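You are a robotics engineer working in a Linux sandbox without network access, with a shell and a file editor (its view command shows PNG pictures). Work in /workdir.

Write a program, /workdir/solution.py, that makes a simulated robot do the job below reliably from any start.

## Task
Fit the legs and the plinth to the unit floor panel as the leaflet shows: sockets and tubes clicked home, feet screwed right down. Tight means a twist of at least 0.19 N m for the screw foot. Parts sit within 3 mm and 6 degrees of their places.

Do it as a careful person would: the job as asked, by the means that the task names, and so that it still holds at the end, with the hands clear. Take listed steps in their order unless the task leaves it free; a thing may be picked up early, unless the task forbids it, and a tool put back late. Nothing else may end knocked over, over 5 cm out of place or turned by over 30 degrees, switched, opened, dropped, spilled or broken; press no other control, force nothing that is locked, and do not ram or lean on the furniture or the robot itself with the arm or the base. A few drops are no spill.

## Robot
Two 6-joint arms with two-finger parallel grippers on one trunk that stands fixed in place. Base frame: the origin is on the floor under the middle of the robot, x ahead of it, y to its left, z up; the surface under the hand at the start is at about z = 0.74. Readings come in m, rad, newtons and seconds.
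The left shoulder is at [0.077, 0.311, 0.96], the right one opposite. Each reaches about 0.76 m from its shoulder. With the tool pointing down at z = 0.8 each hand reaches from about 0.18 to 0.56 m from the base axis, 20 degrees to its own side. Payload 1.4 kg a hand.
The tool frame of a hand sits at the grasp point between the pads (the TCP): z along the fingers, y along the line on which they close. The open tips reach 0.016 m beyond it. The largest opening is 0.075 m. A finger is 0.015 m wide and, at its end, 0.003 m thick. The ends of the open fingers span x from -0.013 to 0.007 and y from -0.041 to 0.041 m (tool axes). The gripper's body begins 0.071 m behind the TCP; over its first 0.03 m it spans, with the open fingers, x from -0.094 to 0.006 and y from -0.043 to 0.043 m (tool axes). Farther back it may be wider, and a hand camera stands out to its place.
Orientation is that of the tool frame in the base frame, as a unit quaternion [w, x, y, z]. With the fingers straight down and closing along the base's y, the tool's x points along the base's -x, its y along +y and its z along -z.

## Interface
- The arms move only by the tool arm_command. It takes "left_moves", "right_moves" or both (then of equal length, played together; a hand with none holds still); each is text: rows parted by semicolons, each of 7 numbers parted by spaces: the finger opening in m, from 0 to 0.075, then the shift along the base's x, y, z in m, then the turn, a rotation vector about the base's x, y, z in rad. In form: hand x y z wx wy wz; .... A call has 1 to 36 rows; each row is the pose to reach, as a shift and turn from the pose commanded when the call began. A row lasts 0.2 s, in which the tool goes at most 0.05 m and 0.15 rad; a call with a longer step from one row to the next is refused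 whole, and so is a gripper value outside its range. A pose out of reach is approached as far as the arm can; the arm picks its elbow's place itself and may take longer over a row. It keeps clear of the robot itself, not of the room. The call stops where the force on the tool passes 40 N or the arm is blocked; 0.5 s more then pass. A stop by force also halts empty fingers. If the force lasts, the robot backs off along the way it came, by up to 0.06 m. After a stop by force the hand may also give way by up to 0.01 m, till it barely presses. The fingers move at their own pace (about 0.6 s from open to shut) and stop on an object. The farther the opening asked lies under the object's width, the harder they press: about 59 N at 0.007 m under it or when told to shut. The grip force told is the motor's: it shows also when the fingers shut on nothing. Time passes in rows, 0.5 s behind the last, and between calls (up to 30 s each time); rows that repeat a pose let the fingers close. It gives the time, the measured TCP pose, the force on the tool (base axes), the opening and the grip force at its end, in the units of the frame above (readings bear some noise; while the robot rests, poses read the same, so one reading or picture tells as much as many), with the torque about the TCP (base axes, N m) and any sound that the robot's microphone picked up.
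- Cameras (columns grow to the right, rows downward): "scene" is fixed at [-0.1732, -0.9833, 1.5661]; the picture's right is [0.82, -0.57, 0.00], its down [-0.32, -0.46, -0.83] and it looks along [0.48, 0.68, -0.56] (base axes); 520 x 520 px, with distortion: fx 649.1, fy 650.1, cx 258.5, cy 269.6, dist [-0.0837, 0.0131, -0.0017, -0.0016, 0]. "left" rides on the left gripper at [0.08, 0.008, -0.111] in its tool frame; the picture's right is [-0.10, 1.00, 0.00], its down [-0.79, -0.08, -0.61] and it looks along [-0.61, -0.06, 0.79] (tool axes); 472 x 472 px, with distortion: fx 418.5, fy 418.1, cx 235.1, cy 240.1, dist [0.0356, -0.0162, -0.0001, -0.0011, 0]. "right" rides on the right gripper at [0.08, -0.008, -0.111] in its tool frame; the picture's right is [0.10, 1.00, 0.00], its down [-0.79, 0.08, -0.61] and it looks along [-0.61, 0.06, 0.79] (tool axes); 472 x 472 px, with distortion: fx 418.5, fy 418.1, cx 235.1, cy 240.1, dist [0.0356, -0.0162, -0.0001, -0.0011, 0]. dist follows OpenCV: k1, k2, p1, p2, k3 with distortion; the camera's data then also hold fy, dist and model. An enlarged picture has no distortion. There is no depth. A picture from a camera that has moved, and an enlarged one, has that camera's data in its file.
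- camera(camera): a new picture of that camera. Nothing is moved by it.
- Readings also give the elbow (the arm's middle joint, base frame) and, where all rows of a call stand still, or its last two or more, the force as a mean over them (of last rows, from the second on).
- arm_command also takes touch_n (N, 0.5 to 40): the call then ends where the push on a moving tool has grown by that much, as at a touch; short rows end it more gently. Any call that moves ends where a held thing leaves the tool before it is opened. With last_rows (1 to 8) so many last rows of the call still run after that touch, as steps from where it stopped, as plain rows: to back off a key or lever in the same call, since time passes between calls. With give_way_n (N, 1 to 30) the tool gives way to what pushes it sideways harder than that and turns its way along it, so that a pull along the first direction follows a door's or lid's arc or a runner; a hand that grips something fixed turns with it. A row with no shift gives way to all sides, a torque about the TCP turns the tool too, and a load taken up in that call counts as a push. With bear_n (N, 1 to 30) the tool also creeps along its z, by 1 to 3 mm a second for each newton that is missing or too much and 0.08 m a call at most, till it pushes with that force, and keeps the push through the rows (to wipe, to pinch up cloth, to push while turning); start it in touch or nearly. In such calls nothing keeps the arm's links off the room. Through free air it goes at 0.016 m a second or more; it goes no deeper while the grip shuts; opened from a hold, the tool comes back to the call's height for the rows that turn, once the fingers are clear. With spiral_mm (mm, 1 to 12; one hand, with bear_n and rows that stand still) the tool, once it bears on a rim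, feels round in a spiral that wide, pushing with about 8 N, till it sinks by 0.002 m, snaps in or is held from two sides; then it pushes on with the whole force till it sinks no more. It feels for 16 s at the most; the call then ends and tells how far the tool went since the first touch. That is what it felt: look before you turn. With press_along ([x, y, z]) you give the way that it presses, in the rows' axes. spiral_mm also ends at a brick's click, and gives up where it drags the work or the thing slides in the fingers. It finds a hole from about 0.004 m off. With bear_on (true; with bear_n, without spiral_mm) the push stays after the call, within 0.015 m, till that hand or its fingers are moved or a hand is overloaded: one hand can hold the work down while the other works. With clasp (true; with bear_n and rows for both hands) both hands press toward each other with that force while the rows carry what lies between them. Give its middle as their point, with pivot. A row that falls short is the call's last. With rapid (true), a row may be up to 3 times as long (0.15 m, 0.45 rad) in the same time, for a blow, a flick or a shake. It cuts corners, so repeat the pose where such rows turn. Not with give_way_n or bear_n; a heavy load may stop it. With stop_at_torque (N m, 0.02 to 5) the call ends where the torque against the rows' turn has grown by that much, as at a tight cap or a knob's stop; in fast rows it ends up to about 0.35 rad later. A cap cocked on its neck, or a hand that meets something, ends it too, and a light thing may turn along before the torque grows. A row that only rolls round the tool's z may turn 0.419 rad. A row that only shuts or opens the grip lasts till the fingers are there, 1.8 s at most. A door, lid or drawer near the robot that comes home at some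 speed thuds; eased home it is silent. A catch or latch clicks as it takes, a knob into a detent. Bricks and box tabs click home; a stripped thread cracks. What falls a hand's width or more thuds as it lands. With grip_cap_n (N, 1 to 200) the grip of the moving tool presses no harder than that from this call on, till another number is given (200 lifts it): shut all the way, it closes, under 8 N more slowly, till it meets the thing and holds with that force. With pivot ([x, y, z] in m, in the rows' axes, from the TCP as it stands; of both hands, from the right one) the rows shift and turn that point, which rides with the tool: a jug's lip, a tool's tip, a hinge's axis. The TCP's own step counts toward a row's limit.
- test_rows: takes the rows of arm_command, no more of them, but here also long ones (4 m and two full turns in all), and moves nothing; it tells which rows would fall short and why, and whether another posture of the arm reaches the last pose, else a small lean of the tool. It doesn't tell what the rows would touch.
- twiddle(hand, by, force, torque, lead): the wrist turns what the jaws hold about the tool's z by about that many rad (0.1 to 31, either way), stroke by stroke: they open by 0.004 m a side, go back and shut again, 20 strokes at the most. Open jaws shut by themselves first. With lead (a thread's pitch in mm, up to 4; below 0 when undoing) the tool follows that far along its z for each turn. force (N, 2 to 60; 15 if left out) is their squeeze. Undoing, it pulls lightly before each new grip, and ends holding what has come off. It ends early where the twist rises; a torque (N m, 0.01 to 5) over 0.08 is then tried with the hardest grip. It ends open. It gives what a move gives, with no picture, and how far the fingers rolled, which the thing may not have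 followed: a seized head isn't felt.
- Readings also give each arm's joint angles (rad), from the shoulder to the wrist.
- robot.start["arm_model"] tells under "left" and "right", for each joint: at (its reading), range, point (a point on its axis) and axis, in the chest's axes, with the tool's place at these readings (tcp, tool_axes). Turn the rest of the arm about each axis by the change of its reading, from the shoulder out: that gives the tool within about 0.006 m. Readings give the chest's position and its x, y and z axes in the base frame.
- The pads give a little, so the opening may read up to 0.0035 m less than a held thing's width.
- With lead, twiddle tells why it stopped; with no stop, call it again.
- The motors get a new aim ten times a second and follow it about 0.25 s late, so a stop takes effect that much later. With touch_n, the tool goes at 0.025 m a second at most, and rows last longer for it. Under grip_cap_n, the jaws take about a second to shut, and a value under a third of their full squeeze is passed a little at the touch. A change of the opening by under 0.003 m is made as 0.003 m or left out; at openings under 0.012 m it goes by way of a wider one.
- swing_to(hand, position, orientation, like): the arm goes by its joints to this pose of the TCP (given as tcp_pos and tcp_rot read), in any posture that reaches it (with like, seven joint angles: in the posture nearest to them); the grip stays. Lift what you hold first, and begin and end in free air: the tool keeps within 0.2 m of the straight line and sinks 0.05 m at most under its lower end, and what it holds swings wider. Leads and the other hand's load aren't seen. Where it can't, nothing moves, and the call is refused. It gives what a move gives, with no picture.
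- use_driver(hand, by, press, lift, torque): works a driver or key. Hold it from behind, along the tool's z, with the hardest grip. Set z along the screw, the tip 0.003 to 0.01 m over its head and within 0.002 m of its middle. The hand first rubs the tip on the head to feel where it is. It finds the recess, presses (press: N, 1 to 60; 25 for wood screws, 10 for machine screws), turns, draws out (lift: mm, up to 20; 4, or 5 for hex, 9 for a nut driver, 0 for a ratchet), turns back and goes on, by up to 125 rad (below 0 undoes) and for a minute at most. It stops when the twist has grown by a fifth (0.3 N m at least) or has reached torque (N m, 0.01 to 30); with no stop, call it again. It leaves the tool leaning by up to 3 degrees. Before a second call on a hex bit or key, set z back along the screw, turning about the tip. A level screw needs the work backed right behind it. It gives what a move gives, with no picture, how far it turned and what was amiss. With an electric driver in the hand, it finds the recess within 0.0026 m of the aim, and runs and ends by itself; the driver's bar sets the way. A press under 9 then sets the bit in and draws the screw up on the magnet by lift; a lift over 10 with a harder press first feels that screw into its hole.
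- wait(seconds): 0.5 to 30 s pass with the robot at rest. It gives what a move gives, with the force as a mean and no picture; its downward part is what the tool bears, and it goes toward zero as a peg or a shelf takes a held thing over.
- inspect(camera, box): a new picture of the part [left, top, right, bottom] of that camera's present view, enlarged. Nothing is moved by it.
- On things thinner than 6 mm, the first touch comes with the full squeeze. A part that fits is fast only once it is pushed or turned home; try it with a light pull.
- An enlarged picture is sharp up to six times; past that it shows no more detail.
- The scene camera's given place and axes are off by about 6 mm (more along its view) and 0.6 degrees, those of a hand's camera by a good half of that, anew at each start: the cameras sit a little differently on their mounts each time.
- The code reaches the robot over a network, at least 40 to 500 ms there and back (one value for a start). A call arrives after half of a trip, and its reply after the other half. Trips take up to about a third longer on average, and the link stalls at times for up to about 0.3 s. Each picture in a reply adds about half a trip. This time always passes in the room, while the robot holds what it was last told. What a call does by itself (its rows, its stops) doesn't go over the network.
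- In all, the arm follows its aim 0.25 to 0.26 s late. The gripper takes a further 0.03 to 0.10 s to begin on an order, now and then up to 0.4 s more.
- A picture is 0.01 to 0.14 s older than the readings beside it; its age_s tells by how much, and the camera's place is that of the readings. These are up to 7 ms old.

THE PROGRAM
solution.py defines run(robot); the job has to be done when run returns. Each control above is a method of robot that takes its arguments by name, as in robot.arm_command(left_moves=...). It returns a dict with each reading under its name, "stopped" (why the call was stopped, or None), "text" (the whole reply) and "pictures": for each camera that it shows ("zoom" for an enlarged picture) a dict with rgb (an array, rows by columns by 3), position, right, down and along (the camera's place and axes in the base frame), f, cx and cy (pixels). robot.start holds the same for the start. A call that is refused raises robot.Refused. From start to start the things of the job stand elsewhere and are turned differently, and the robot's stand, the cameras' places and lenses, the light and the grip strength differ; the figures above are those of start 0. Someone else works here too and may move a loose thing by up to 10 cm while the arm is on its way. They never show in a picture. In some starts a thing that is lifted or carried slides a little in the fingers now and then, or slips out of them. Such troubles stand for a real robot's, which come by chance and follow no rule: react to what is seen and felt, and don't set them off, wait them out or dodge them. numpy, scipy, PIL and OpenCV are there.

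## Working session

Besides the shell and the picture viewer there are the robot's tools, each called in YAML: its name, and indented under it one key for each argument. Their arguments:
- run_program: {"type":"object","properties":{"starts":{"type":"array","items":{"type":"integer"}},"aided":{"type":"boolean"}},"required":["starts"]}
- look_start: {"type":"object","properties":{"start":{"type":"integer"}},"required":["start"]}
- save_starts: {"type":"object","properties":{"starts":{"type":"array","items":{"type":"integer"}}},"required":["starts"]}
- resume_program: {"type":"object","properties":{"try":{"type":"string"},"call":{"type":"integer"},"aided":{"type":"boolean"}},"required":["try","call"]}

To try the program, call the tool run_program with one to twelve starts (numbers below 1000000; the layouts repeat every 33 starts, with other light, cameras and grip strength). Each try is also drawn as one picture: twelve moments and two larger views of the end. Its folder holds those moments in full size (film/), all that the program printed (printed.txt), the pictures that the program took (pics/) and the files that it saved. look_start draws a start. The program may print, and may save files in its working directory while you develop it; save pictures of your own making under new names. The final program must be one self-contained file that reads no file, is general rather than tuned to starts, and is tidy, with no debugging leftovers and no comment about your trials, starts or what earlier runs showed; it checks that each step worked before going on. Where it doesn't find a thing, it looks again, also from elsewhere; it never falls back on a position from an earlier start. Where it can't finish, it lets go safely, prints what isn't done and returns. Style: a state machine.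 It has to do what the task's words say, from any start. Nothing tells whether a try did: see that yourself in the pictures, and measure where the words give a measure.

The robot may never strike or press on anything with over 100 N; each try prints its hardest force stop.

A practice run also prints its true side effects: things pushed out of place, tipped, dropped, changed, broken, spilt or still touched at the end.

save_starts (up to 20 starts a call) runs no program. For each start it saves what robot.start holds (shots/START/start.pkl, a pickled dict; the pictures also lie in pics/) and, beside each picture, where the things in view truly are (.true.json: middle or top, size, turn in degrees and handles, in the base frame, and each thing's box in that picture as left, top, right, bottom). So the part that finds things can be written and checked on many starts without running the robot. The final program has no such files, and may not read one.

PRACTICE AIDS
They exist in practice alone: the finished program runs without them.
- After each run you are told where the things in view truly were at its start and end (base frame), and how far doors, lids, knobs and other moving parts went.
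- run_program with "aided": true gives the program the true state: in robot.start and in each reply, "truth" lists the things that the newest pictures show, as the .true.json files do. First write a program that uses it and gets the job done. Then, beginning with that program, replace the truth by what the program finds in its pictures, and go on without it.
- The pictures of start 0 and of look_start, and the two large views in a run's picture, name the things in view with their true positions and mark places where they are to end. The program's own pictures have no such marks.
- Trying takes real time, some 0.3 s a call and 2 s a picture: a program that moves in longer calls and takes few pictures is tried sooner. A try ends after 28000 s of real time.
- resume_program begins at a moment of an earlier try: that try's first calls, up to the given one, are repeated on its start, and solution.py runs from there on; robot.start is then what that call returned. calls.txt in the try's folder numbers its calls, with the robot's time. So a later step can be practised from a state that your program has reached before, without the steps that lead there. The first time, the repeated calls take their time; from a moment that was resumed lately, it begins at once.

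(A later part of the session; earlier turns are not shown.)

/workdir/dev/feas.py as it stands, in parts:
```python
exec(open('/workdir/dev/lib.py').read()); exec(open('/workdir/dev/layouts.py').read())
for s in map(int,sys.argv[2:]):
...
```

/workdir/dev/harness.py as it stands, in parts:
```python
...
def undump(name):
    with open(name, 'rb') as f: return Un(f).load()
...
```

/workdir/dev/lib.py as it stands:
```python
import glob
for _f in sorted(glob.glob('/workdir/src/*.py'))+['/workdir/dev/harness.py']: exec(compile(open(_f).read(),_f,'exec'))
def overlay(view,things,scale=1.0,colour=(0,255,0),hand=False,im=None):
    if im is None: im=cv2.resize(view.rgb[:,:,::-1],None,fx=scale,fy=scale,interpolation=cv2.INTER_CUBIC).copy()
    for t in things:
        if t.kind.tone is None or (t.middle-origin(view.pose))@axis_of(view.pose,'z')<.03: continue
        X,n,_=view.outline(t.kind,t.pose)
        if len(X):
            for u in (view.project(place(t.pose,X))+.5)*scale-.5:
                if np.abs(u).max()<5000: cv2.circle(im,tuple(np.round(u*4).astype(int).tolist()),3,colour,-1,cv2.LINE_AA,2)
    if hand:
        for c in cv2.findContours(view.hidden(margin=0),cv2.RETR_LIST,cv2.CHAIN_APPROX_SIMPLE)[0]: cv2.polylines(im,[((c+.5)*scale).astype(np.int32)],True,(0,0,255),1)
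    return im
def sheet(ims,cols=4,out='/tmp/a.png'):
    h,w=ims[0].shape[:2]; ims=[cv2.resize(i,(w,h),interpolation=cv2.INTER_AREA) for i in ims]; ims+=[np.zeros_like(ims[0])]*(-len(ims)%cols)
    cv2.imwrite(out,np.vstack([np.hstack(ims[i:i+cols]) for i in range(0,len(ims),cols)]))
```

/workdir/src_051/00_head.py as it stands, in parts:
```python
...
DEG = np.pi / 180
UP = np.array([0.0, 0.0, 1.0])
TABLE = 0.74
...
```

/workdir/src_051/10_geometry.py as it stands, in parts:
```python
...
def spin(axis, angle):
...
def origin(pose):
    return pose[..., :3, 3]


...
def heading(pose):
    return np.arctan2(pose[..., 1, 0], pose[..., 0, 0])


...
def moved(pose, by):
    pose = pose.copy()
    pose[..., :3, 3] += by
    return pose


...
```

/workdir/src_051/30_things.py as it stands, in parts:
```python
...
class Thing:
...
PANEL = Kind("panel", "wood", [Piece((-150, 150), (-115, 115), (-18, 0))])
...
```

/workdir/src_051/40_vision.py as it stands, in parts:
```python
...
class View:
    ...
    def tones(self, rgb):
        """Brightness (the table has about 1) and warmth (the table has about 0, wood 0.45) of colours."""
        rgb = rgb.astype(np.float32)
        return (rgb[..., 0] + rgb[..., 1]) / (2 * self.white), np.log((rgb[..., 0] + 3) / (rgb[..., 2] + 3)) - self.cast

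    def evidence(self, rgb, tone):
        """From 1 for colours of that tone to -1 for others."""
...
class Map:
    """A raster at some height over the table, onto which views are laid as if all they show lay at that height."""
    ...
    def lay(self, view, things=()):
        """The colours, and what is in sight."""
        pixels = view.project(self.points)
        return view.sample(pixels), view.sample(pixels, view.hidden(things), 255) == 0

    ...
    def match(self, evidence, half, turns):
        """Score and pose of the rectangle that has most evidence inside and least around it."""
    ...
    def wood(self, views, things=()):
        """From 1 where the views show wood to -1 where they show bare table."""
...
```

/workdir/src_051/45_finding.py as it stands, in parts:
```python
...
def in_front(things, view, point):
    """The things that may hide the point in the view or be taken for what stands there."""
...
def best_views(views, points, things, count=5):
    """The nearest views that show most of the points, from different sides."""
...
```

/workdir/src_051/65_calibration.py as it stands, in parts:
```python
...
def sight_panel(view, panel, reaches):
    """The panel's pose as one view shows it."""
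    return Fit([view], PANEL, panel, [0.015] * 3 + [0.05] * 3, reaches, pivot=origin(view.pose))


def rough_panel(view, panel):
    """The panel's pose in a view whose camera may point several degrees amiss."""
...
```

View /tmp/a.png

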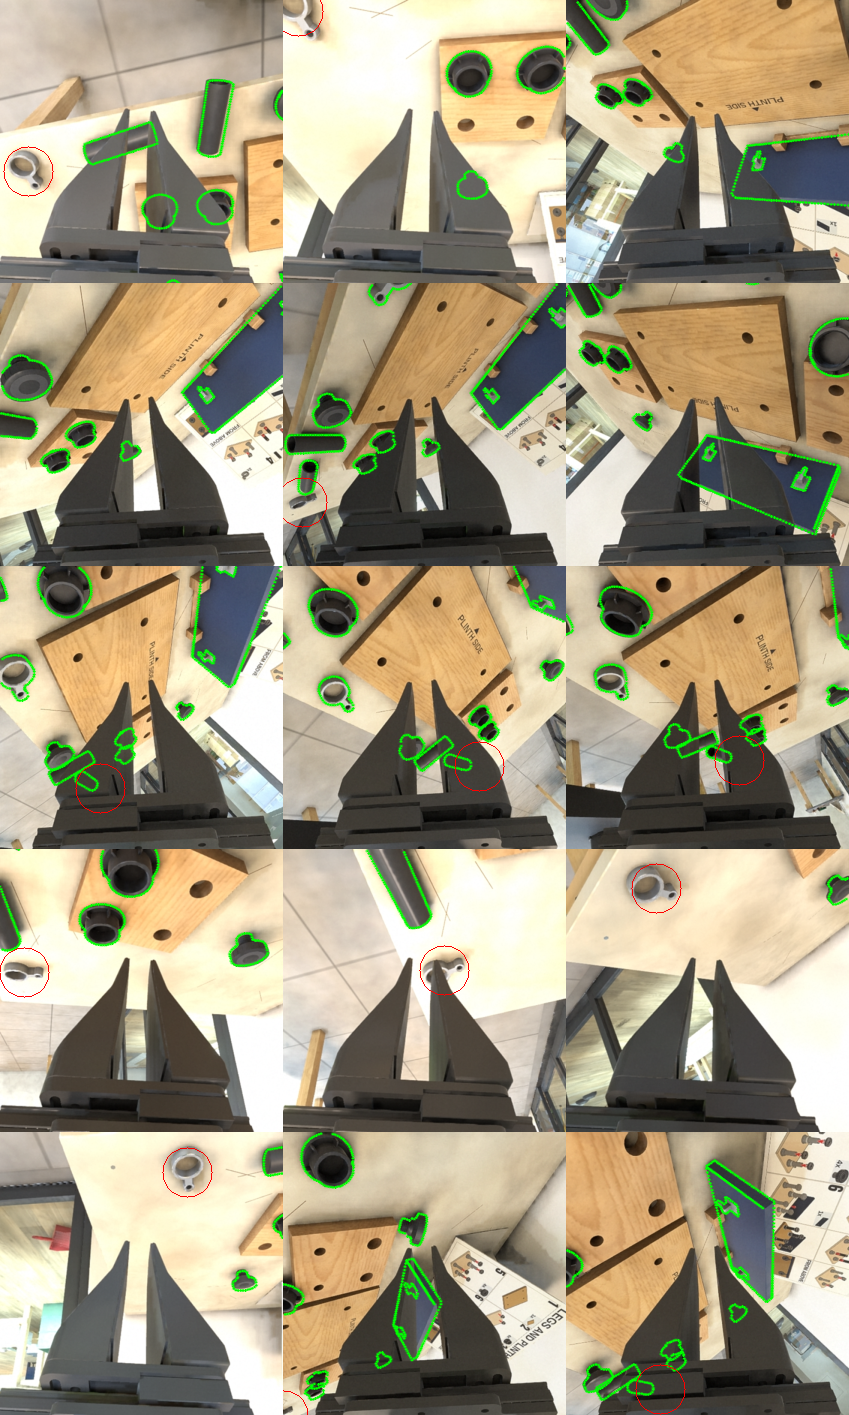

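```bash
cd /workdir; sed -n 1,215p src/40_vision.py
```

```text
# ---------------------------------------------------------------- pictures

FINGER = np.array([(0.005, 0.0, 0.0165), (-0.011, 0.0, 0.0165), (0.005, 0.004, 0.0165), (-0.011, 0.004, 0.0165),
                   (0.008, 0.0, -0.071), (-0.066, 0.0, -0.071), (0.008, 0.028, -0.071), (-0.066, 0.028, -0.071)])
PALM = Piece((-94, 10), (-70, 70), (-101, -62)).corners


class View:
    """An undistorted picture with its camera's true pose; for a hand camera also what the hand hides."""

    def __init__(self, picture, arm=None, cast=0.3):
        self.rgb = cv2.GaussianBlur(np.ascontiguousarray(picture["rgb"][..., :3]), (0, 0), 0.7)
        self.focal, self.centre = picture["f"], np.array([picture["cx"], picture["cy"]])
        self.size = np.array(self.rgb.shape[1::-1])
        self.white = np.percentile(self.rgb[::4, ::4, :2].mean(-1), 90)
        self.pose, self.arm, self.cast = camera_pose(picture), arm, cast
        if arm:
            self.read = arm.solve(self.pose @ inverse(arm.given_mount))[0]
            self.lag, self.width = arm.lag.copy(), arm.width
            self.aim()

    def aim(self):
        self.tool = self.arm.forward(self.arm.true(self.read, self.lag))
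        self.pose = self.tool @ self.arm.mount

    def project(self, points):
        seen = (points - origin(self.pose)) @ self.pose[:3, :3]
        return self.centre + self.focal * seen[..., :2] / np.maximum(seen[..., 2:], 0.01)

    def ground(self, pixels, height):
        rays = np.c_[(pixels - self.centre) / self.focal, np.ones(len(pixels))] @ self.pose[:3, :3].T
        return origin(self.pose) + rays * (height - self.pose[2, 3]) / np.minimum(rays[:, 2:], -0.01)

    def sample(self, pixels, image=None, outside=0):
        image, pixels = self.rgb if image is None else image, pixels.astype(np.float32)
        return cv2.remap(image, pixels[..., 0], pixels[..., 1], cv2.INTER_LINEAR, borderValue=outside)

    def tones(self, rgb):
        """Brightness (the table has about 1) and warmth (the table has about 0, wood 0.45) of colours."""
        rgb = rgb.astype(np.float32)
        return (rgb[..., 0] + rgb[..., 1]) / (2 * self.white), np.log((rgb[..., 0] + 3) / (rgb[..., 2] + 3)) - self.cast

    def evidence(self, rgb, tone):
        """From 1 for colours of that tone to -1 for others."""
        light, warmth = self.tones(rgb)
        if tone == "navy":
            return np.clip(np.minimum(8 * (-0.42 - warmth), 8 * (0.6 - light)), -1, 1)
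        if tone == "black":
            return np.clip(np.minimum(8 * (0.47 - light), 10 * np.minimum(0.2 - warmth, warmth + 0.5)), -1, 1)
        table = np.median(np.append(warmth[(light > 0.6) & (np.abs(warmth) < 0.2)], 0))
        return np.clip(np.minimum(20 * np.minimum(table - 0.07 - warmth, warmth + 0.55), 10 * (light - 0.3)), -1, 1)

    def paint(self, mask, corners):
        hull = cv2.convexHull(np.clip(self.project(corners), -2e4, 2e4).astype(np.float32))
        cv2.fillConvexPoly(mask, np.round(hull * 16).astype(np.int32), 255, shift=4)

    def silhouette(self, things):
        mask = np.zeros(self.rgb.shape[:2], np.uint8)
        for thing in things:
            if (thing.middle - origin(self.pose)) @ axis_of(self.pose, "z") > 0.03:
                for piece in thing.kind.pieces:
                    self.paint(mask, place(thing.pose, piece.corners))
        return mask

    def hidden(self, things=(), margin=4, width=None):
        """Where the hand, with its fingers as they are or so far apart, or one of the things, covers the picture."""
        mask = self.silhouette(things)
        if self.arm:
            finger = FINGER + (0, (width or self.width) / 2, 0)
            for corners in (finger, finger * (1, -1, 1), PALM):
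                self.paint(mask, place(self.tool, corners))
        return cv2.dilate(mask, np.ones((2 * margin + 1,) * 2, np.uint8))

    def would_show(self, pose, points, things):
        """Which points a picture like this one would show from another camera pose, with the things in the way."""
        pixels = self.project(place(self.pose @ inverse(pose), points))
        free = self.sample(pixels[None], self.hidden((), 12, self.arm.span), 255)[0] == 0
        free &= np.all((pixels > 15) & (pixels < self.size - 15), 1)
        lines = points[free, None] + np.linspace(0.05, 0.6, 24)[:, None] * (origin(pose) - points[free, None])
        for thing in things:
            local = place(inverse(thing.pose), lines.reshape(-1, 3)).reshape(lines.shape)
            clear = np.min([piece.distance(local) for piece in thing.kind.pieces], 0).min(1) > 0.008
            free[free], lines = clear, lines[clear]
        return free

    def outline(self, kind, pose, spacing=4):
        """Points (thing's frame) on the silhouette, their outward normals in the picture, and the edges' tones."""
        if kind.tone == "wood":
            return self.board_outline(kind, pose)
        if len(kind.looks) > 1:
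            lines = [self.outline(part, pose) for part in kind.looks] + [self.folds(kind.pieces[0], pose)]
            return [np.concatenate(column) for column in zip(*lines)]
        points, normals = [], []
        for piece in kind.pieces:
            pixels = self.project(place(pose, piece.corners))
            ring = cv2.convexHull(pixels.astype(np.float32), clockwise=False, returnPoints=False)[:, 0]
            ring = np.append(ring, ring[0])
            sides = np.diff(pixels[ring], axis=0)
            run = np.append(0, np.cumsum(norm(sides)))
            marks = np.arange(spacing / 2, run[-1], max(spacing, run[-1] / 160))
            points.append(np.array([np.interp(marks, run, column) for column in piece.corners[ring].T]).T)
            sides = sides[np.searchsorted(run, marks) - 1]
            normals.append(sides[:, ::-1] * (1, -1) / norm(sides)[:, None])
        points, normals = np.vstack(points), np.vstack(normals)
        beside = self.project(place(pose, points)) + 2.5 * normals
        free = self.sample(beside[None], self.silhouette([Thing(kind, pose)]), 255)[0] == 0
        return points[free], normals[free], np.full(free.sum(), kind.tone)

    def folds(self, box, pose):
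        """The same for the upright edge between two faces of a box, if both are in sight."""
        eye = place(inverse(pose), origin(self.pose)[None])[0] - box.centre
        count = 40 * np.all(np.abs(eye[:2]) > box.half[:2] + 0.02)
        points = box.centre + box.half * (np.sign(eye) * (1, 1, 0) + np.outer(np.linspace(-0.95, 0.95, count), UP))
        along = self.project(place(pose, points + 1e-3 * UP)) - self.project(place(pose, points))
        return points, unit(along[:, ::-1] * (1, -1)), np.full(count, "fold")

    def board_outline(self, kind, pose):
        """The top edges of a wooden board, and the rims of the panel's holes."""
        half, eye = kind.pieces[0].half, place(inverse(pose), origin(self.pose)[None])[0]
        points, along, outward, tones = [], [], [], []
        for axis, sign in itertools.product((0, 1), (1, -1)):
            out, run = sign * np.eye(3)[axis], np.eye(3)[1 - axis]
            beyond = eye @ out - half[axis]
            banded = kind is PANEL and out[1] > 0
            if banded or not 0 < beyond < 0.03:
                points += list(out * half + np.linspace(-0.96, 0.96, 40)[:, None] * run * half)
                along, outward = along + [run] * 40, outward + [out] * 40
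                tones += ["crease" if banded or beyond > 0 else "wood"] * 40
        for hole, angle in itertools.product(HOLES if kind is PANEL else (), np.arange(20) * np.pi / 10):
            spoke = np.array([np.cos(angle), np.sin(angle), 0])
            points.append(hole + HOLE_RADIUS * spoke)
            along, outward, tones = along + [np.cross(UP, spoke)], outward + [-spoke], tones + ["hole"]
        points = np.array(points)
        pixels, ahead, outside = (self.project(place(pose, points + 1e-4 * np.array(step))) for step in (0, along, outward))
        normals = (ahead - pixels)[:, ::-1] * (1, -1)
        normals *= (np.sign(np.sum((outside - pixels) * normals, 1)) / (norm(normals) + 1e-12))[:, None]
        return points, normals, np.array(tones)

    def edges(self, pixels, normals, tones, reach, hidden):
        """How far along each normal an edge of that tone lies, and whether there is one within reach."""
        pitch = max(0.5, reach / 20)
        steps = pitch * np.arange(-int(reach / pitch) - 7, int(reach / pitch) + 8)
        lines = pixels[:, None] + steps[:, None] * normals[:, None]
        light, warmth = self.tones(self.sample(lines))
        covered = self.sample(lines, hidden, 255) > 0
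        tint = light * (1 - np.exp(-warmth))
        light_in, warm_in, light_out, warm_out = light[:, :-12], warmth[:, :-12], light[:, 12:], warmth[:, 12:]
        dark_in, navy_out = (light_in < 0.5) & (warm_in < 0.15), (warm_out < warm_in - 0.2) & (warm_out < -0.4)
        styles = [(["black"], -light / 0.04, dark_in & (light_out > 1.3 * light_in)),
                  (["black"], tint / 0.06, dark_in & (warm_in > -0.5) & navy_out),
                  (["wood"], tint / 0.04, (warm_in > 0.25) & (warm_out < warm_in - 0.15) & (light_out > 0.4)),
                  (["crease", "hole"] if reach <= 8 else ["crease"], light / 0.05, warm_in > 0.25),
                  (["grey"], -tint / 0.015, (warm_in < -0.07) & (warm_in > -0.55) & (warm_out > warm_in + 0.07)),
                  (["grey"], light / 0.04, (warm_in < 0) & (warm_out < warm_in - 0.08) & (warm_out < -0.3)),
                  (["navy"], -light / 0.05, (warm_in < -0.1) & (light_in < 0.6)
                   & ((warm_out > warm_in + 0.12) | (light_out > 1.5 * light_in + 0.1))),
                  (["navy"], -warmth / 0.12, (warm_in < -0.25) & (warm_out > warm_in + 0.2) & (light_out < light_in + 0.1))]
        for sign in (1, -1):
            shade = sign * np.log(light + 0.05) / 0.1
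            styles += [(["pale"], shade, (warm_in < 0.1) & (warm_in > -0.5)), (["fold"], shade, np.maximum(warm_in, warm_out) < 0.1)]
        score = np.zeros(light_in.shape)
        for names, signal, likely in styles:
            score = np.maximum(score, (signal[:, 4:-8] - signal[:, 8:-4]) * likely * np.isin(tones, names)[:, None])
        score[covered[:, :-12] | covered[:, 12:] | covered[:, 6:-6]] = 0
        steps, rows = steps[6:-6], np.arange(len(pixels))
        best = np.argmax(score * np.exp(-0.5 * (steps / reach) ** 2), 1).clip(1, len(steps) - 2)
        before, peak, after = score[rows, best - 1], score[rows, best], score[rows, best + 1]
        fine = np.clip(0.5 * (before - after) / np.minimum(before - 2 * peak + after, -1e-9), -1, 1)
        offsets = steps[best] + pitch * fine
        return offsets, (peak > 1) & (np.abs(offsets) < reach), ~covered[:, len(steps) // 2 + 6]


class Fit:
    """The pose at which a thing's outline lies on the edges in some views.

    spread: how far the start pose may be off, as shifts along and turns about the base's axes at the pivot.
    share: how much of the outline in sight lies on edges. doubt: the covariance of the pivot's place.
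    """

    def __init__(self, views, kind, start, spread, reaches=(12, 6, 3, 2), others=(), pivot=None):
        pivot = Thing(kind, start).middle if pivot is None else pivot
        spread, twist = np.array(spread, float), np.zeros(6)
        masks = [view.hidden(others) for view in views]
        self.pose, self.matched, self.share, self.information = start, 0, 0.0, np.zeros((6, 6))
        for reach in reaches:
            slopes, misses, shown = [np.zeros((0, 6))], [np.zeros(0)], 0
            for view, mask in zip(views, masks):
                points, normals, tones = view.outline(kind, self.pose)
                if len(points):
                    points = place(self.pose, points)
                    offsets, found, visible = view.edges(view.project(points), normals, tones, reach, mask)
                    slopes.append(self.slopes(view, points, normals, pivot + twist[:3])[found])
                    misses.append(offsets[found])
                    shown += visible.sum()
            slopes, misses, step = np.vstack(slopes) * spread, np.concatenate(misses), np.zeros(6)
            scale = 0.3 + reach / 6
            for _ in range(4):
                weights = 0.25 / (scale ** 2 + (misses - slopes @ step) ** 2)
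                normal = slopes.T @ (slopes * weights[:, None])
                step = np.linalg.solve(normal + np.eye(6), slopes.T @ (weights * misses) - twist / (spread + 1e-12))
            self.pose = twisted(self.pose, step * spread, pivot + twist[:3])
            twist += step * spread
            self.matched = int(np.sum(np.abs(misses - slopes @ step) < 1.2))
            self.share, self.shown = self.matched / max(shown, 20), shown
            self.information = normal / (np.outer(spread, spread) + 1e-24)
            self.doubt = (np.linalg.inv(normal + np.eye(6)) * np.outer(spread, spread))[:3, :3]

    @staticmethod
    def slopes(view, points, normals, pivot):
        """How far the points move along their normals in the picture, for each part of a twist."""
        seen = (points - origin(view.pose)) @ view.pose[:3, :3]
        push = np.c_[normals, -np.sum(normals * seen[:, :2], 1) / seen[:, 2]] * view.focal / seen[:, 2:]
        push = push @ view.pose[:3, :3].T
        return np.c_[push, np.cross(points - pivot, push)]
```

```bash
cd /workdir; cat > /tmp/t.py <<'P'
exec(open('dev/lib.py').read())
ims=[]
for f in ('0338','0695','0741'):
    views,area,things,wanted,found=undump(f'runs/051_start64/survey_{f}.pkl')
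    p=np.array([0.41,-0.60,0.751]); cell=0.002
    vs = best_views(views, p + cell * np.array(list(itertools.product((-6, 6), (-14, 0, 14), (0,)))), things)
    patch=Map(cell,p[2],p,(48*cell,)*2); a=[];b=[]
    for v in vs:
        rgb,seen=patch.lay(v,in_front(things+found,v,p)); e=seen*v.evidence(rgb,'grey')
        light,warmth=v.tones(rgb); table = np.median(np.append(warmth[(light > 0.6) & (np.abs(warmth) < 0.2)], 0))
        print(f,round(v.cast,2),round(v.white),round(table,2),np.percentile(warmth[36:60,36:60],[10,25,50]).round(2),np.percentile(light[36:60,36:60],[10,25,50]).round(2))
        a.append(cv2.resize(np.ascontiguousarray(rgb[:,:,::-1]),(150,150))); b.append(cv2.resize(np.repeat(((e+1)*127).astype(np.uint8)[...,None],3,2),(150,150)))
    z=[np.zeros((150,150,3),np.uint8)]*(5-len(a)); ims+=a+z+b+z
sheet(ims,5)
P
python3 /tmp/t.py
```

```text
0338 0.26 254 -0.03 [-0.24 -0.2  -0.08] [0.36 0.42 0.5 ]
0338 0.26 254 -0.07 [-0.25 -0.21 -0.07] [0.4  0.49 0.67]
0338 0.26 255 -0.17 [-0.22 -0.19 -0.11] [0.31 0.37 0.49]
0338 0.26 254 -0.12 [-0.22 -0.18 -0.09] [0.41 0.49 0.62]
0338 0.23 219 -0.03 [-0.24 -0.19 -0.15] [0.3  0.33 0.42]
0695 0.26 249 -0.02 [-0.26 -0.22 -0.09] [0.34 0.41 0.53]
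0695 0.26 255 -0.13 [-0.26 -0.21 -0.09] [0.   0.39 0.51]
0695 0.26 255 -0.15 [-0.2  -0.16 -0.07] [0.4  0.5  0.66]
0741 0.26 255 -0.15 [-0.25 -0.22 -0.16] [0.44 0.53 0.71]
0741 0.26 255 -0.13 [-0.2  -0.15 -0.07] [0.35 0.44 0.57]
0741 0.26 254 -0.07 [-0.24 -0.21 -0.14] [0.38 0.44 0.56]
```

View /tmp/a.png

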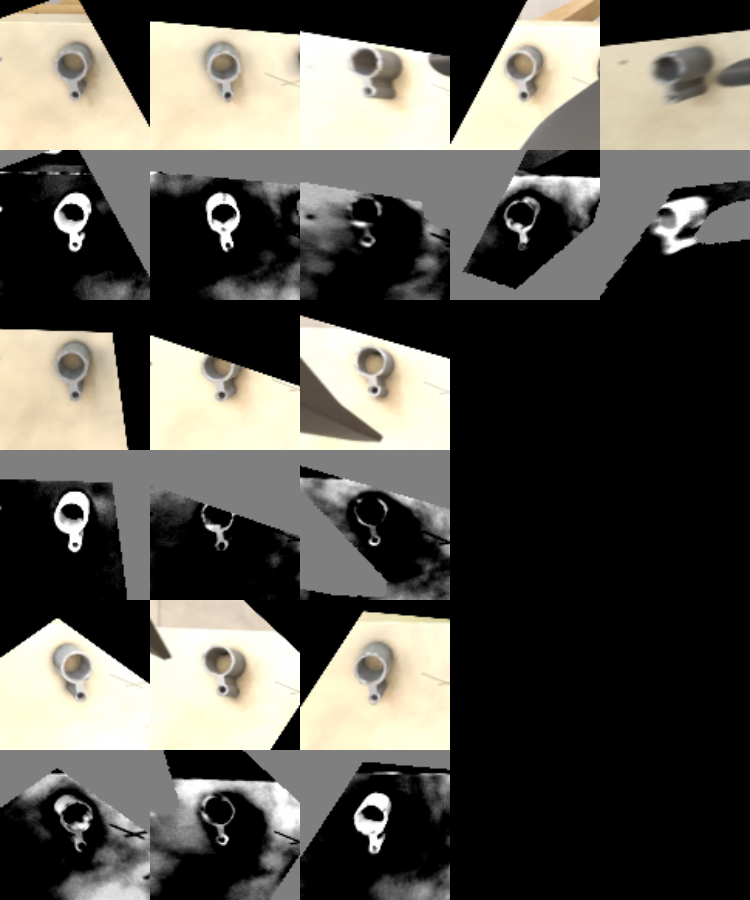

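```bash
cd /workdir; sed -n 215,300p src/40_vision.py; cat dev/sv.py | head -30; ls runs/051_start64/ck_00* runs/051_start64/ck_01* runs/051_start64/ck_02*; ls runs/051_start64/pics | head -40 | tr '\n' ' '; cat src/50_planner.py | sed -n '/^def viewpoints/,$p'
```

```text
def best_fit(views, kind, start, spread, others=(), pivot=None):
    """A Fit from close by, unless one from farther off explains clearly more of the pictures."""
    near = Fit(views, kind, start, spread, (8, 4, 2, 2), others, pivot)
    far = [Fit(views, kind, start, 2.5 * np.array(spread), reaches + (16, 10, 6, 3, 2), others, pivot)
           for reaches in ((24,), (48, 36, 24))]
    return max([near] + far, key=lambda fit: fit.matched + 10 * (fit is near))


class Map:
    """A raster at some height over the table, onto which views are laid as if all they show lay at that height."""

    def __init__(self, cell, height, middle=(0.53, 0.0), half=(0.38, 0.8)):
        self.cell, self.height = cell, height
        self.xs, self.ys = (middle[k] + cell * np.arange(-round(half[k] / cell), round(half[k] / cell) + 1) for k in (0, 1))
        self.points = np.stack(np.meshgrid(self.xs, self.ys, height, indexing="ij"), -1)[:, :, 0]

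    def lay(self, view, things=()):
        """The colours, and what is in sight."""
        pixels = view.project(self.points)
        return view.sample(pixels), view.sample(pixels, view.hidden(things), 255) == 0

    def shadow(self, view, things):
        """What the things cover, seen from the view."""
        mask, eye = np.zeros(self.points.shape[:2], np.uint8), origin(view.pose)
        for thing in things:
            for piece in thing.kind.pieces:
                rays = place(thing.pose, piece.corners) - eye
                cells = (eye + rays * (self.height - eye[2]) / np.minimum(rays[:, 2:], -0.01) - self.points[0, 0]) / self.cell
                hull = cv2.convexHull(np.ascontiguousarray(cells[:, 1::-1], np.float32))
                cv2.fillConvexPoly(mask, np.round(hull * 16).astype(np.int32), 1, shift=4)
        return mask

    def match(self, evidence, half, turns):
        """Score and pose of the rectangle that has most evidence inside and least around it."""
        count = int((norm(half) + 0.02) / self.cell)
        x, y = np.meshgrid(*[self.cell * np.arange(-count, count + 1)] * 2, indexing="ij")
        best = (-np.inf, None)
        for turn in turns:
            beyond = np.maximum(np.abs(x * np.cos(turn) + y * np.sin(turn)) - half[0],
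                                np.abs(y * np.cos(turn) - x * np.sin(turn)) - half[1])
            inside, rim = beyond < 0, (beyond > 0) & (beyond < 0.015)
            stencil = (0.7 * inside / inside.sum() - 0.3 * rim / rim.sum()).astype(np.float32)
            scores = cv2.filter2D(evidence.astype(np.float32), -1, stencil, borderType=cv2.BORDER_CONSTANT)
            i, j = np.unravel_index(np.argmax(scores), scores.shape)
            if scores[i, j] > best[0]:
                best = (scores[i, j], shift(self.xs[i], self.ys[j]) @ spin("z", turn))
        return best

    def wood(self, views, things=()):
        """From 1 where the views show wood to -1 where they show bare table."""
        total, count = 0.0, 0.01
        for view in views:
            rgb, seen = self.lay(view, things)
            light, warmth = view.tones(rgb)
            telling = seen & (light > 0.35) & (warmth > -0.12)
            total, count = total + telling * np.clip((warmth - 0.22) * 8, -1, 1), count + telling
        return total / count


def colour_cast(views):
    """How warm the bare table looks to the camera of these views."""
    table, tones = Map(0.008, TABLE, (0.5, 0), (0.16, 0.5)), []
    for view in views:
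        rgb, seen = table.lay(view)
        light, warmth = view.tones(rgb)
        tones.append(warmth[seen & (light > 0.55)] + view.cast)
    tones = np.concatenate(tones)
    levels = np.arange(-0.3, 0.9, 0.01)
    near = [np.mean(np.abs(tones[:, None] - levels - above) < within, 0) for above, within in ((0, 0.04), (0.47, 0.12))]
    return float(levels[np.argmax(near[0] * (near[1] + 0.02))])
# sv.py survey.pkl... : redo the finding
exec(open('/workdir/dev/lib.py').read())
for f in sys.argv[1:]:
    views,area,known,wanted,found=undump(f)
    known=[t for t in known if t not in found]
    new=find_things(views,area,known,wanted,[],None)
    print(f[5:],len(views),'wanted',sum(wanted.values()),'before',len(found),'now',len(new),[(t.middle.round(3),round(heading(t.pose)/DEG)) for t in new if t.kind is PLINTH])
runs/051_start64/ck_0075_recover.pkl
runs/051_start64/ck_0149_recover.pkl
runs/051_start64/ck_0223_recover.pkl
runs/051_start64/ck_0297_survey.pkl
000_left.json 000_left.png 000_right.json 000_right.png 000_scene.json 000_scene.png 003_zoom.json 003_zoom.png 006_zoom.json 006_zoom.png 008_zoom.json 008_zoom.png 011_zoom.json 011_zoom.png 013_zoom.json 013_zoom.png 016_zoom.json 016_zoom.png 020_zoom.json 020_zoom.png 022_zoom.json 022_zoom.png 025_zoom.json 025_zoom.png 027_zoom.json 027_zoom.png 030_zoom.json 030_zoom.png 032_zoom.json 032_zoom.png 035_zoom.json 035_zoom.png 037_zoom.json 037_zoom.png 040_zoom.json 040_zoom.png 042_zoom.json 042_zoom.png 045_zoom.json 045_zoom.png def viewpoints(arm, points, distances, things, count=1500, pixel=(0.0, -0.15), margin=0.03):
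    """Free postures, drawn by lot, whose hand camera looks at one of the points."""
    aims = np.atleast_2d(points)[CHANCE.integers(0, len(np.atleast_2d(points)), count)]
    bearing = np.arctan2(aims[:, 1] - arm.base[1], aims[:, 0] - arm.base[0])
    tools = (pointing(bearing + CHANCE.uniform(-0.9, 0.9, count), CHANCE.uniform(-0.5, 0.7, count))
             @ spin("z", CHANCE.uniform(-1.3, 1.3, count)))
    cameras = tools @ arm.mount
    sights = cameras[:, :3, :3] @ np.append(pixel, 1)
    tools = moved(tools, aims - sights * CHANCE.uniform(*distances, (count, 1)) - origin(cameras))
    joints, room = arm.solve(tools)
    apart = np.minimum(*(norm((origin(poses) - arm.base)[:, :2]) for poses in (tools, tools @ arm.mount)))
    joints = joints[(room > 0.08) & (apart > 0.13) & (np.abs(joints[:, 0]) < 1.45)]
    return joints[clearance(arm, joints, things, load=arm.load) > margin]
```

```bash
cd /workdir; cat > /tmp/t.py <<'P'
exec(open('dev/lib.py').read())
job=undump('runs/051_start64/ck_0075_recover.pkl')[0]
V=job.views; print(len(V),[v.arm.name[0] for v in V], job.rig.casts)
table = Map(0.005, TABLE + 0.018)
w=table.wood(V[:12])
sc,panel=table.match(w, PANEL.pieces[0].half[:2], np.arange(0, 180, 4) * DEG); panel=moved(panel, table.height * UP)
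print(sc,origin(panel),heading(panel)/DEG)
ims=[]
for view in V:
    rough = rough_panel(view, panel)
    fs=[sight_panel(view, rough @ spin("z", turn), (24, 16, 10, 8, 5, 3, 2)) for turn in (0, np.pi)]
    print(view.arm.name[0],[(f.matched,round(f.share,2)) for f in fs],end='; ')
    im=overlay(view,[Thing(PANEL,panel)],0.4,(255,0,0)); ims.append(overlay(view,[Thing(PANEL,max(fs,key=lambda f:f.matched).pose)],0.4,im=im))
sheet(ims,6)
P
python3 /tmp/t.py
```

```text
36 ['r', 'r', 'r', 'r', 'r', 'r', 'l', 'l', 'l', 'l', 'l', 'l', 'l', 'l', 'l', 'l', 'l', 'l', 'l', 'l', 'l', 'l', 'l', 'l', 'r', 'r', 'r', 'r', 'r', 'r', 'r', 'r', 'r', 'r', 'r', 'r'] {'right': 0.2500000000000005, 'left': 0.23000000000000048}
0.5786759 [ 0.515 -0.095  0.758] 80.0
r [(2, np.float64(0.05)), (2, np.float64(0.06))]; r [(18, np.float64(0.69)), (18, np.float64(0.69))]; r [(16, 0.8), (16, 0.8)]; r [(65, np.float64(0.59)), (79, np.float64(0.72))]; r [(41, np.float64(0.5)), (29, np.float64(0.34))]; r [(2, np.float64(0.05)), (5, np.float64(0.25))]; l [(0, 0.0), (0, 0.0)]; l [(24, np.float64(0.59)), (32, np.float64(0.74))]; l [(3, 0.15), (3, 0.15)]; l [(44, np.float64(0.38)), (55, np.float64(0.33))]; l [(47, np.float64(0.7)), (67, np.float64(1.0))]; l [(0, 0.0), (0, 0.0)]; l [(54, np.float64(0.29)), (54, np.float64(0.29))]; l [(38, np.float64(0.28)), (38, np.float64(0.28))]; l [(73, np.float64(0.54)), (43, np.float64(0.36))]; l [(62, np.float64(0.52)), (105, np.float64(0.86))]; l [(65, np.float64(0.41)), (54, np.float64(0.39))]; l [(54, np.float64(0.44)), (117, np.float64(0.86))]; l [(31, np.float64(0.15)), (33, np.float64(0.17))]; l [(50, np.float64(0.46)), (103, np.float64(0.95))]; l [(48, np.float64(0.25)), (63, np.float64(0.32))]; l [(90, np.float64(0.46)), (58, np.float64(0.28))]; l [(52, np.float64(0.29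)), (52, np.float64(0.29))]; l [(40, np.float64(0.2)), (27, np.float64(0.14))]; r [(69, np.float64(0.45)), (73, np.float64(0.43))]; r [(37, np.float64(0.22)), (48, np.float64(0.33))]; r [(41, np.float64(0.43)), (37, np.float64(0.54))]; r [(53, np.float64(0.28)), (53, np.float64(0.46))]; r [(44, np.float64(0.41)), (64, np.float64(0.67))]; r [(38, np.float64(0.19)), (67, np.float64(0.37))]; r [(33, np.float64(0.22)), (62, np.float64(0.44))]; r [(30, np.float64(0.19)), (37, np.float64(0.23))]; r [(45, np.float64(0.32)), (51, np.float64(0.36))]; r [(49, np.float64(0.26)), (84, np.float64(0.4))]; r [(58, np.float64(0.51)), (43, np.float64(0.39))]; r [(65, np.float64(0.33)), (52, np.float64(0.3))]; 
```

View /tmp/a.png

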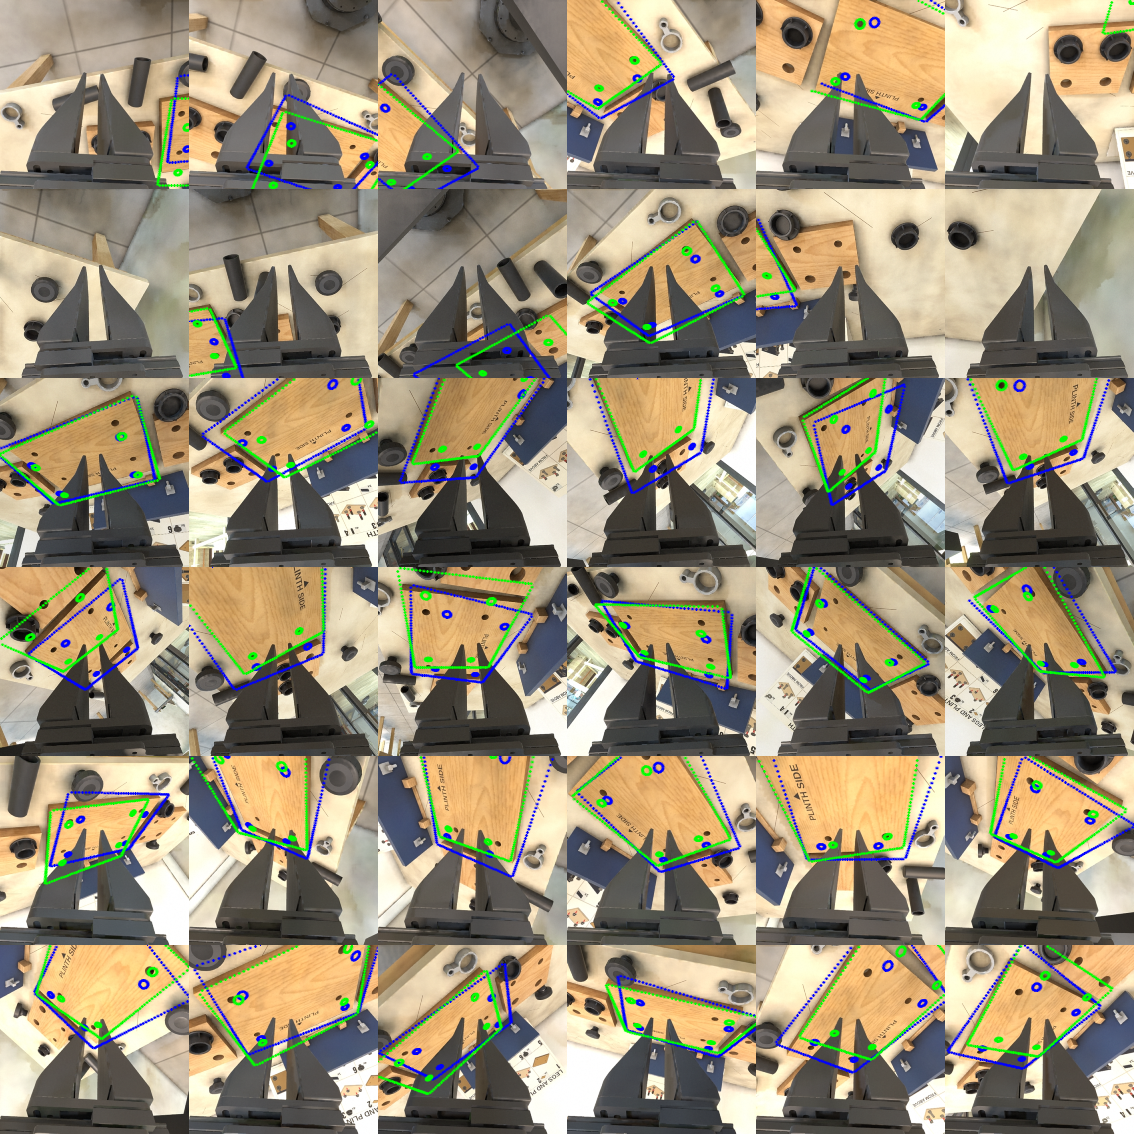

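```bash
cd /workdir; cat src/20_arm.py; ls runs/0[45]*/ck_00*_survey.pkl | wc -l
```

```text
# ---------------------------------------------------------------- the arms

UPPER_ARM = 0.264
FOREARM = np.array([0.245, 0.06])
WRIST = 0.074
HAND = shift(0.1663, 0, -0.044) @ spin("y", np.pi / 2)
LOWEST = np.array([-2.0, -1.0, -1.5, -1.536, -1.536, -2.059])
HIGHEST = np.array([2.0, 2.0, 1.45, 1.536, 1.536, 2.059])
STIFFNESS = np.array([80.0, 80.0, 80.0, 10.0, 10.0, 10.0])
OPEN = 0.075


class Arm:
    """Kinematics of one arm, and the gap between its readings, its commands and where it truly is.

    The links lie off the readings by an offset, by sag under their weight and by play in the gears.
    aim is the command that stands. The readings trail it by a droop and by up to a dead band; lag says how much of
    that (-1 to 1) is taken up, and more is a push on something. push is the force and torque that the tool is to
    put on what it touches. failures are the tool poses at which a grip came to nothing.
    """

    GEAR_PLAY = np.array([0.14, 0.09, 0.03, 0.0, 0.07, 0.02]) * DEG
    FRICTION = np.array([0.38, 0.3, 0.55, 0.68, 0.72, 0.74]) * DEG
    LOAD_FRICTION = np.array([0, 0.125, 0.08, 0.45, 0.8, 0]) * DEG
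    DROOP_GAIN = np.array([0.05, 0.35, 0.45, 0.5, 0.15, 0.1])

    def __init__(self, name, start):
        self.name = name
        self.side = 1 if name == "left" else -1
        self.base = np.array([0.06, 0.3 * self.side, 0.96])
        self.offset, self.droop, self.stiction = np.zeros(6), np.zeros(6), np.ones(6)
        self.flex = np.array([0.05, 0.05, 0.05, 1.0, 0.7, 0.7]) * DEG
        self.opening = OPEN
        self.load, self.held_width = None, 0.0
        self.push, self.failures = None, []
        self.note(start)
        self.aim, self.unsure = self.read, np.full(6, 0.1)
        self.given_mount = inverse(self.forward(self.read)) @ camera_pose(start["pictures"][name])
        self.mount = self.given_mount

    def note(self, reply):
        q = reply[self.name + "_joint angles"]
        self.read = np.array([-self.side * q[0], q[1], q[3] - np.pi / 2, q[4],
                              self.side * (q[5] - np.pi / 2), -self.side * q[6]])
        self.force = np.array(reply[self.name + "_force"])
        self.torque = np.array(reply[self.name + "_ft_torque"])
        self.width = reply[self.name + "_gripper_width"]

    def links(self, joints):
        """The frames behind each joint, and the tool's."""
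        q = np.moveaxis(joints, -1, 0)
        steps = [shift(*self.base) @ spin("z", q[0]), shift(0.02) @ spin("y", q[1]),
                 shift(z=UPPER_ARM) @ spin("y", q[2]), shift(FOREARM[0], 0, FOREARM[1]) @ spin("y", q[3]),
                 shift(WRIST) @ spin("z", q[4]), spin("x", q[5]), HAND]
        return list(itertools.accumulate(steps, np.matmul))

    def forward(self, joints):
        return self.links(joints)[-1]

    def solve(self, tool):
        """Joint angles for tool poses, and how far (rad) they keep from all limits; below 0: out of reach."""
        wrist = tool @ inverse(HAND)
        x, y, z = np.moveaxis(origin(wrist) - self.base, -1, 0)
        swing = np.arctan2(y, x)
        m = spin("z", -swing) @ wrist
        pitch = np.arctan2(-m[..., 2, 0], m[..., 0, 0])
        pitch = np.where(pitch < -2, pitch + 2 * np.pi, pitch)
        out, rise = np.hypot(x, y) - 0.02 - WRIST * np.cos(pitch), z + WRIST * np.sin(pitch)
        span, fore = np.hypot(out, rise), norm(FOREARM)
        at_shoulder = np.arccos(np.clip((UPPER_ARM ** 2 + span ** 2 - fore ** 2) / (2 * UPPER_ARM * span), -1, 1))
        at_wrist = np.arccos(np.clip((fore ** 2 + span ** 2 - UPPER_ARM ** 2) / (2 * fore * span), -1, 1))
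        shoulder = np.pi / 2 - np.arctan2(rise, out) - at_shoulder
        slope = np.arctan2(FOREARM[1], FOREARM[0]) - np.arctan2(rise, out) + at_wrist
        joints = np.stack([swing, shoulder, slope - shoulder, pitch - slope, np.arcsin(np.clip(m[..., 1, 0], -1, 1)),
                           np.arctan2(-m[..., 1, 2], m[..., 1, 1])], -1)
        read = joints - self.offset
        room = np.minimum(read - LOWEST, HIGHEST - read).min(-1)
        room = np.minimum(room, 1.4 - np.abs(joints[..., 4]))
        return joints, np.minimum(room, 8 * (UPPER_ARM + fore - span))

    def gravity(self, joints):
        links = self.links(joints)
        weights = [(origin(links[2]), 1.15), (origin(links[3]), 0.75), (origin(links[4]), 0.55),
                   (origin(links[5]) + 0.06 * axis_of(links[5], "x"), 0.7)]
        moments = [sum(np.sum(axis_of(links[j], axis) * np.cross(at - origin(links[j]), -9.81 * mass * UP), -1)
                       for at, mass in weights[min(max(j - 1, 0), 3):]) for j, axis in enumerate("zyyyzx")]
        return np.stack(moments, -1)

    def moments(self, joints, push):
        """The joint torques that make the tool push with a force and a torque."""
        links = self.links(joints)
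        return np.stack([np.sum(axis_of(link, axis) * (np.cross(origin(links[-1]) - origin(link), push[:3]) + push[3:]), -1)
                         for link, axis in zip(links, "zyyyzx")], -1)

    def bias(self, joints):
        return self.offset + self.flex * self.gravity(joints)

    def band(self, joints):
        return self.stiction * (self.FRICTION + self.LOAD_FRICTION * np.abs(self.gravity(joints)))

    def slack(self, lag):
        return -self.GEAR_PLAY * np.clip(lag, -1, 1)

    def true(self, read, lag):
        strain = self.flex * STIFFNESS * self.band(read) * (lag - np.clip(lag, -1.3, 1.3))
        return read + self.bias(read + self.offset) + self.slack(lag) - strain

    @property
    def joints(self):
        return self.true(self.read, self.lag)

    @property
    def tool(self):
        return self.forward(self.joints)

    @property
    def lag(self):
        return (self.aim - self.read - self.droop) / self.band(self.read)

    @property
    def span(self):
        """How far the fingers will be apart."""
        return self.width if self.load else self.opening

    def aims(self, path):
        """Commands that take the links along a path of true joint angles, and the lag at each."""
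        joints = np.vstack([self.joints, path])
        wanted = joints - self.bias(joints)
        lags = [np.clip(self.lag, -1.3, 1.3)]
        for step in np.diff(wanted, axis=0):
            lags.append(np.clip(lags[-1] + step / (0.08 * DEG), np.minimum(lags[-1], -1), np.maximum(lags[-1], 1)))
        lags = np.array(lags)
        aims = wanted - self.slack(lags) + lags * self.band(wanted) + self.droop
        if self.push is not None:
            aims += (1 / STIFFNESS + self.flex) * self.moments(joints, self.push)
        return np.vstack([self.aim, np.clip(aims[1:], LOWEST + 0.004, HIGHEST - 0.004)]), lags

    def observe(self, reply, aim, lag):
        """Takes the readings after a command, and learns from the joints that it dragged through free air.

        After a stop (no aim) the robot commands about the pose it has got to.
        """
        before = self.read
        self.note(reply)
        if aim is None:
            self.aim, self.unsure = self.read, np.full(6, 0.8)
            return
        self.aim = aim
        dragged = (np.abs(self.read - before) > 0.3 * DEG) & (np.abs(lag) > 0.95) & (self.push is None)
        miss = dragged * (self.lag - np.sign(lag))
        if np.abs(miss).max() > 2.5:
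            self.unsure = np.full(6, 0.8)
        self.aim = aim - self.unsure * miss * self.band(self.read)
        miss = (1 - self.unsure) * np.clip(miss, -1, 1)
        self.droop = self.droop + self.DROOP_GAIN * miss * self.band(self.read)
        self.stiction = self.stiction * (1 + 0.05 * miss * np.sign(lag))
        self.unsure = np.maximum(self.unsure / (1 + dragged * self.unsure), 0.04)


def drive(robot, paths, hold=2, **options):
    """Sends arms along paths of true joint angles (of equal length) and returns the last reply."""
    plans = {arm: np.hstack(arm.aims(np.atleast_2d(path))) for arm, path in paths.items()}
    needs = []
    for arm, plan in plans.items():
        tools = arm.forward(plan[:, :6])
        steps = between(tools[:-1], tools[1:])
        needs += [norm(steps[:, :3]) / 0.045, norm(steps[:, 3:]) / 0.135]
    counts = np.max(needs, 0).astype(int) + 1
    ticks = np.concatenate([[0]] + [k + np.arange(1, n + 1) / n for k, n in enumerate(counts)] + [[len(counts)] * hold])
    plans = {arm: np.array([np.interp(ticks, np.arange(len(plan)), column) for column in plan.T]).T
             for arm, plan in plans.items()}
    for first in range(0, len(ticks) - 1, 36):
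        last = min(first + 36, len(ticks) - 1)
        moves = {}
        for arm, plan in plans.items():
            tools = arm.forward(plan[first:last + 1, :6])
            moves[arm.name + "_moves"] = as_rows(arm.opening, between(tools[0], tools[1:]))
        reply = robot.arm_command(**moves, **options)
        if "out of reach" in reply["text"]:
            reply = dict(reply, stopped="out of reach")
        for arm, plan in plans.items():
            arm.observe(reply, None if reply["stopped"] else plan[last, :6], plan[last, 6:])
        if reply["stopped"]:
            break
    return reply


def as_rows(opening, twists):
    return "; ".join(" ".join(f"{value:.5f}" for value in (opening, *twist)) for twist in twists)


def camera_pose(picture):
    pose = shift(*picture["position"])
    pose[:3, :3] = Rotation.from_matrix(np.c_[picture["right"], picture["down"], picture["along"]]).as_matrix()
    return pose
35
```

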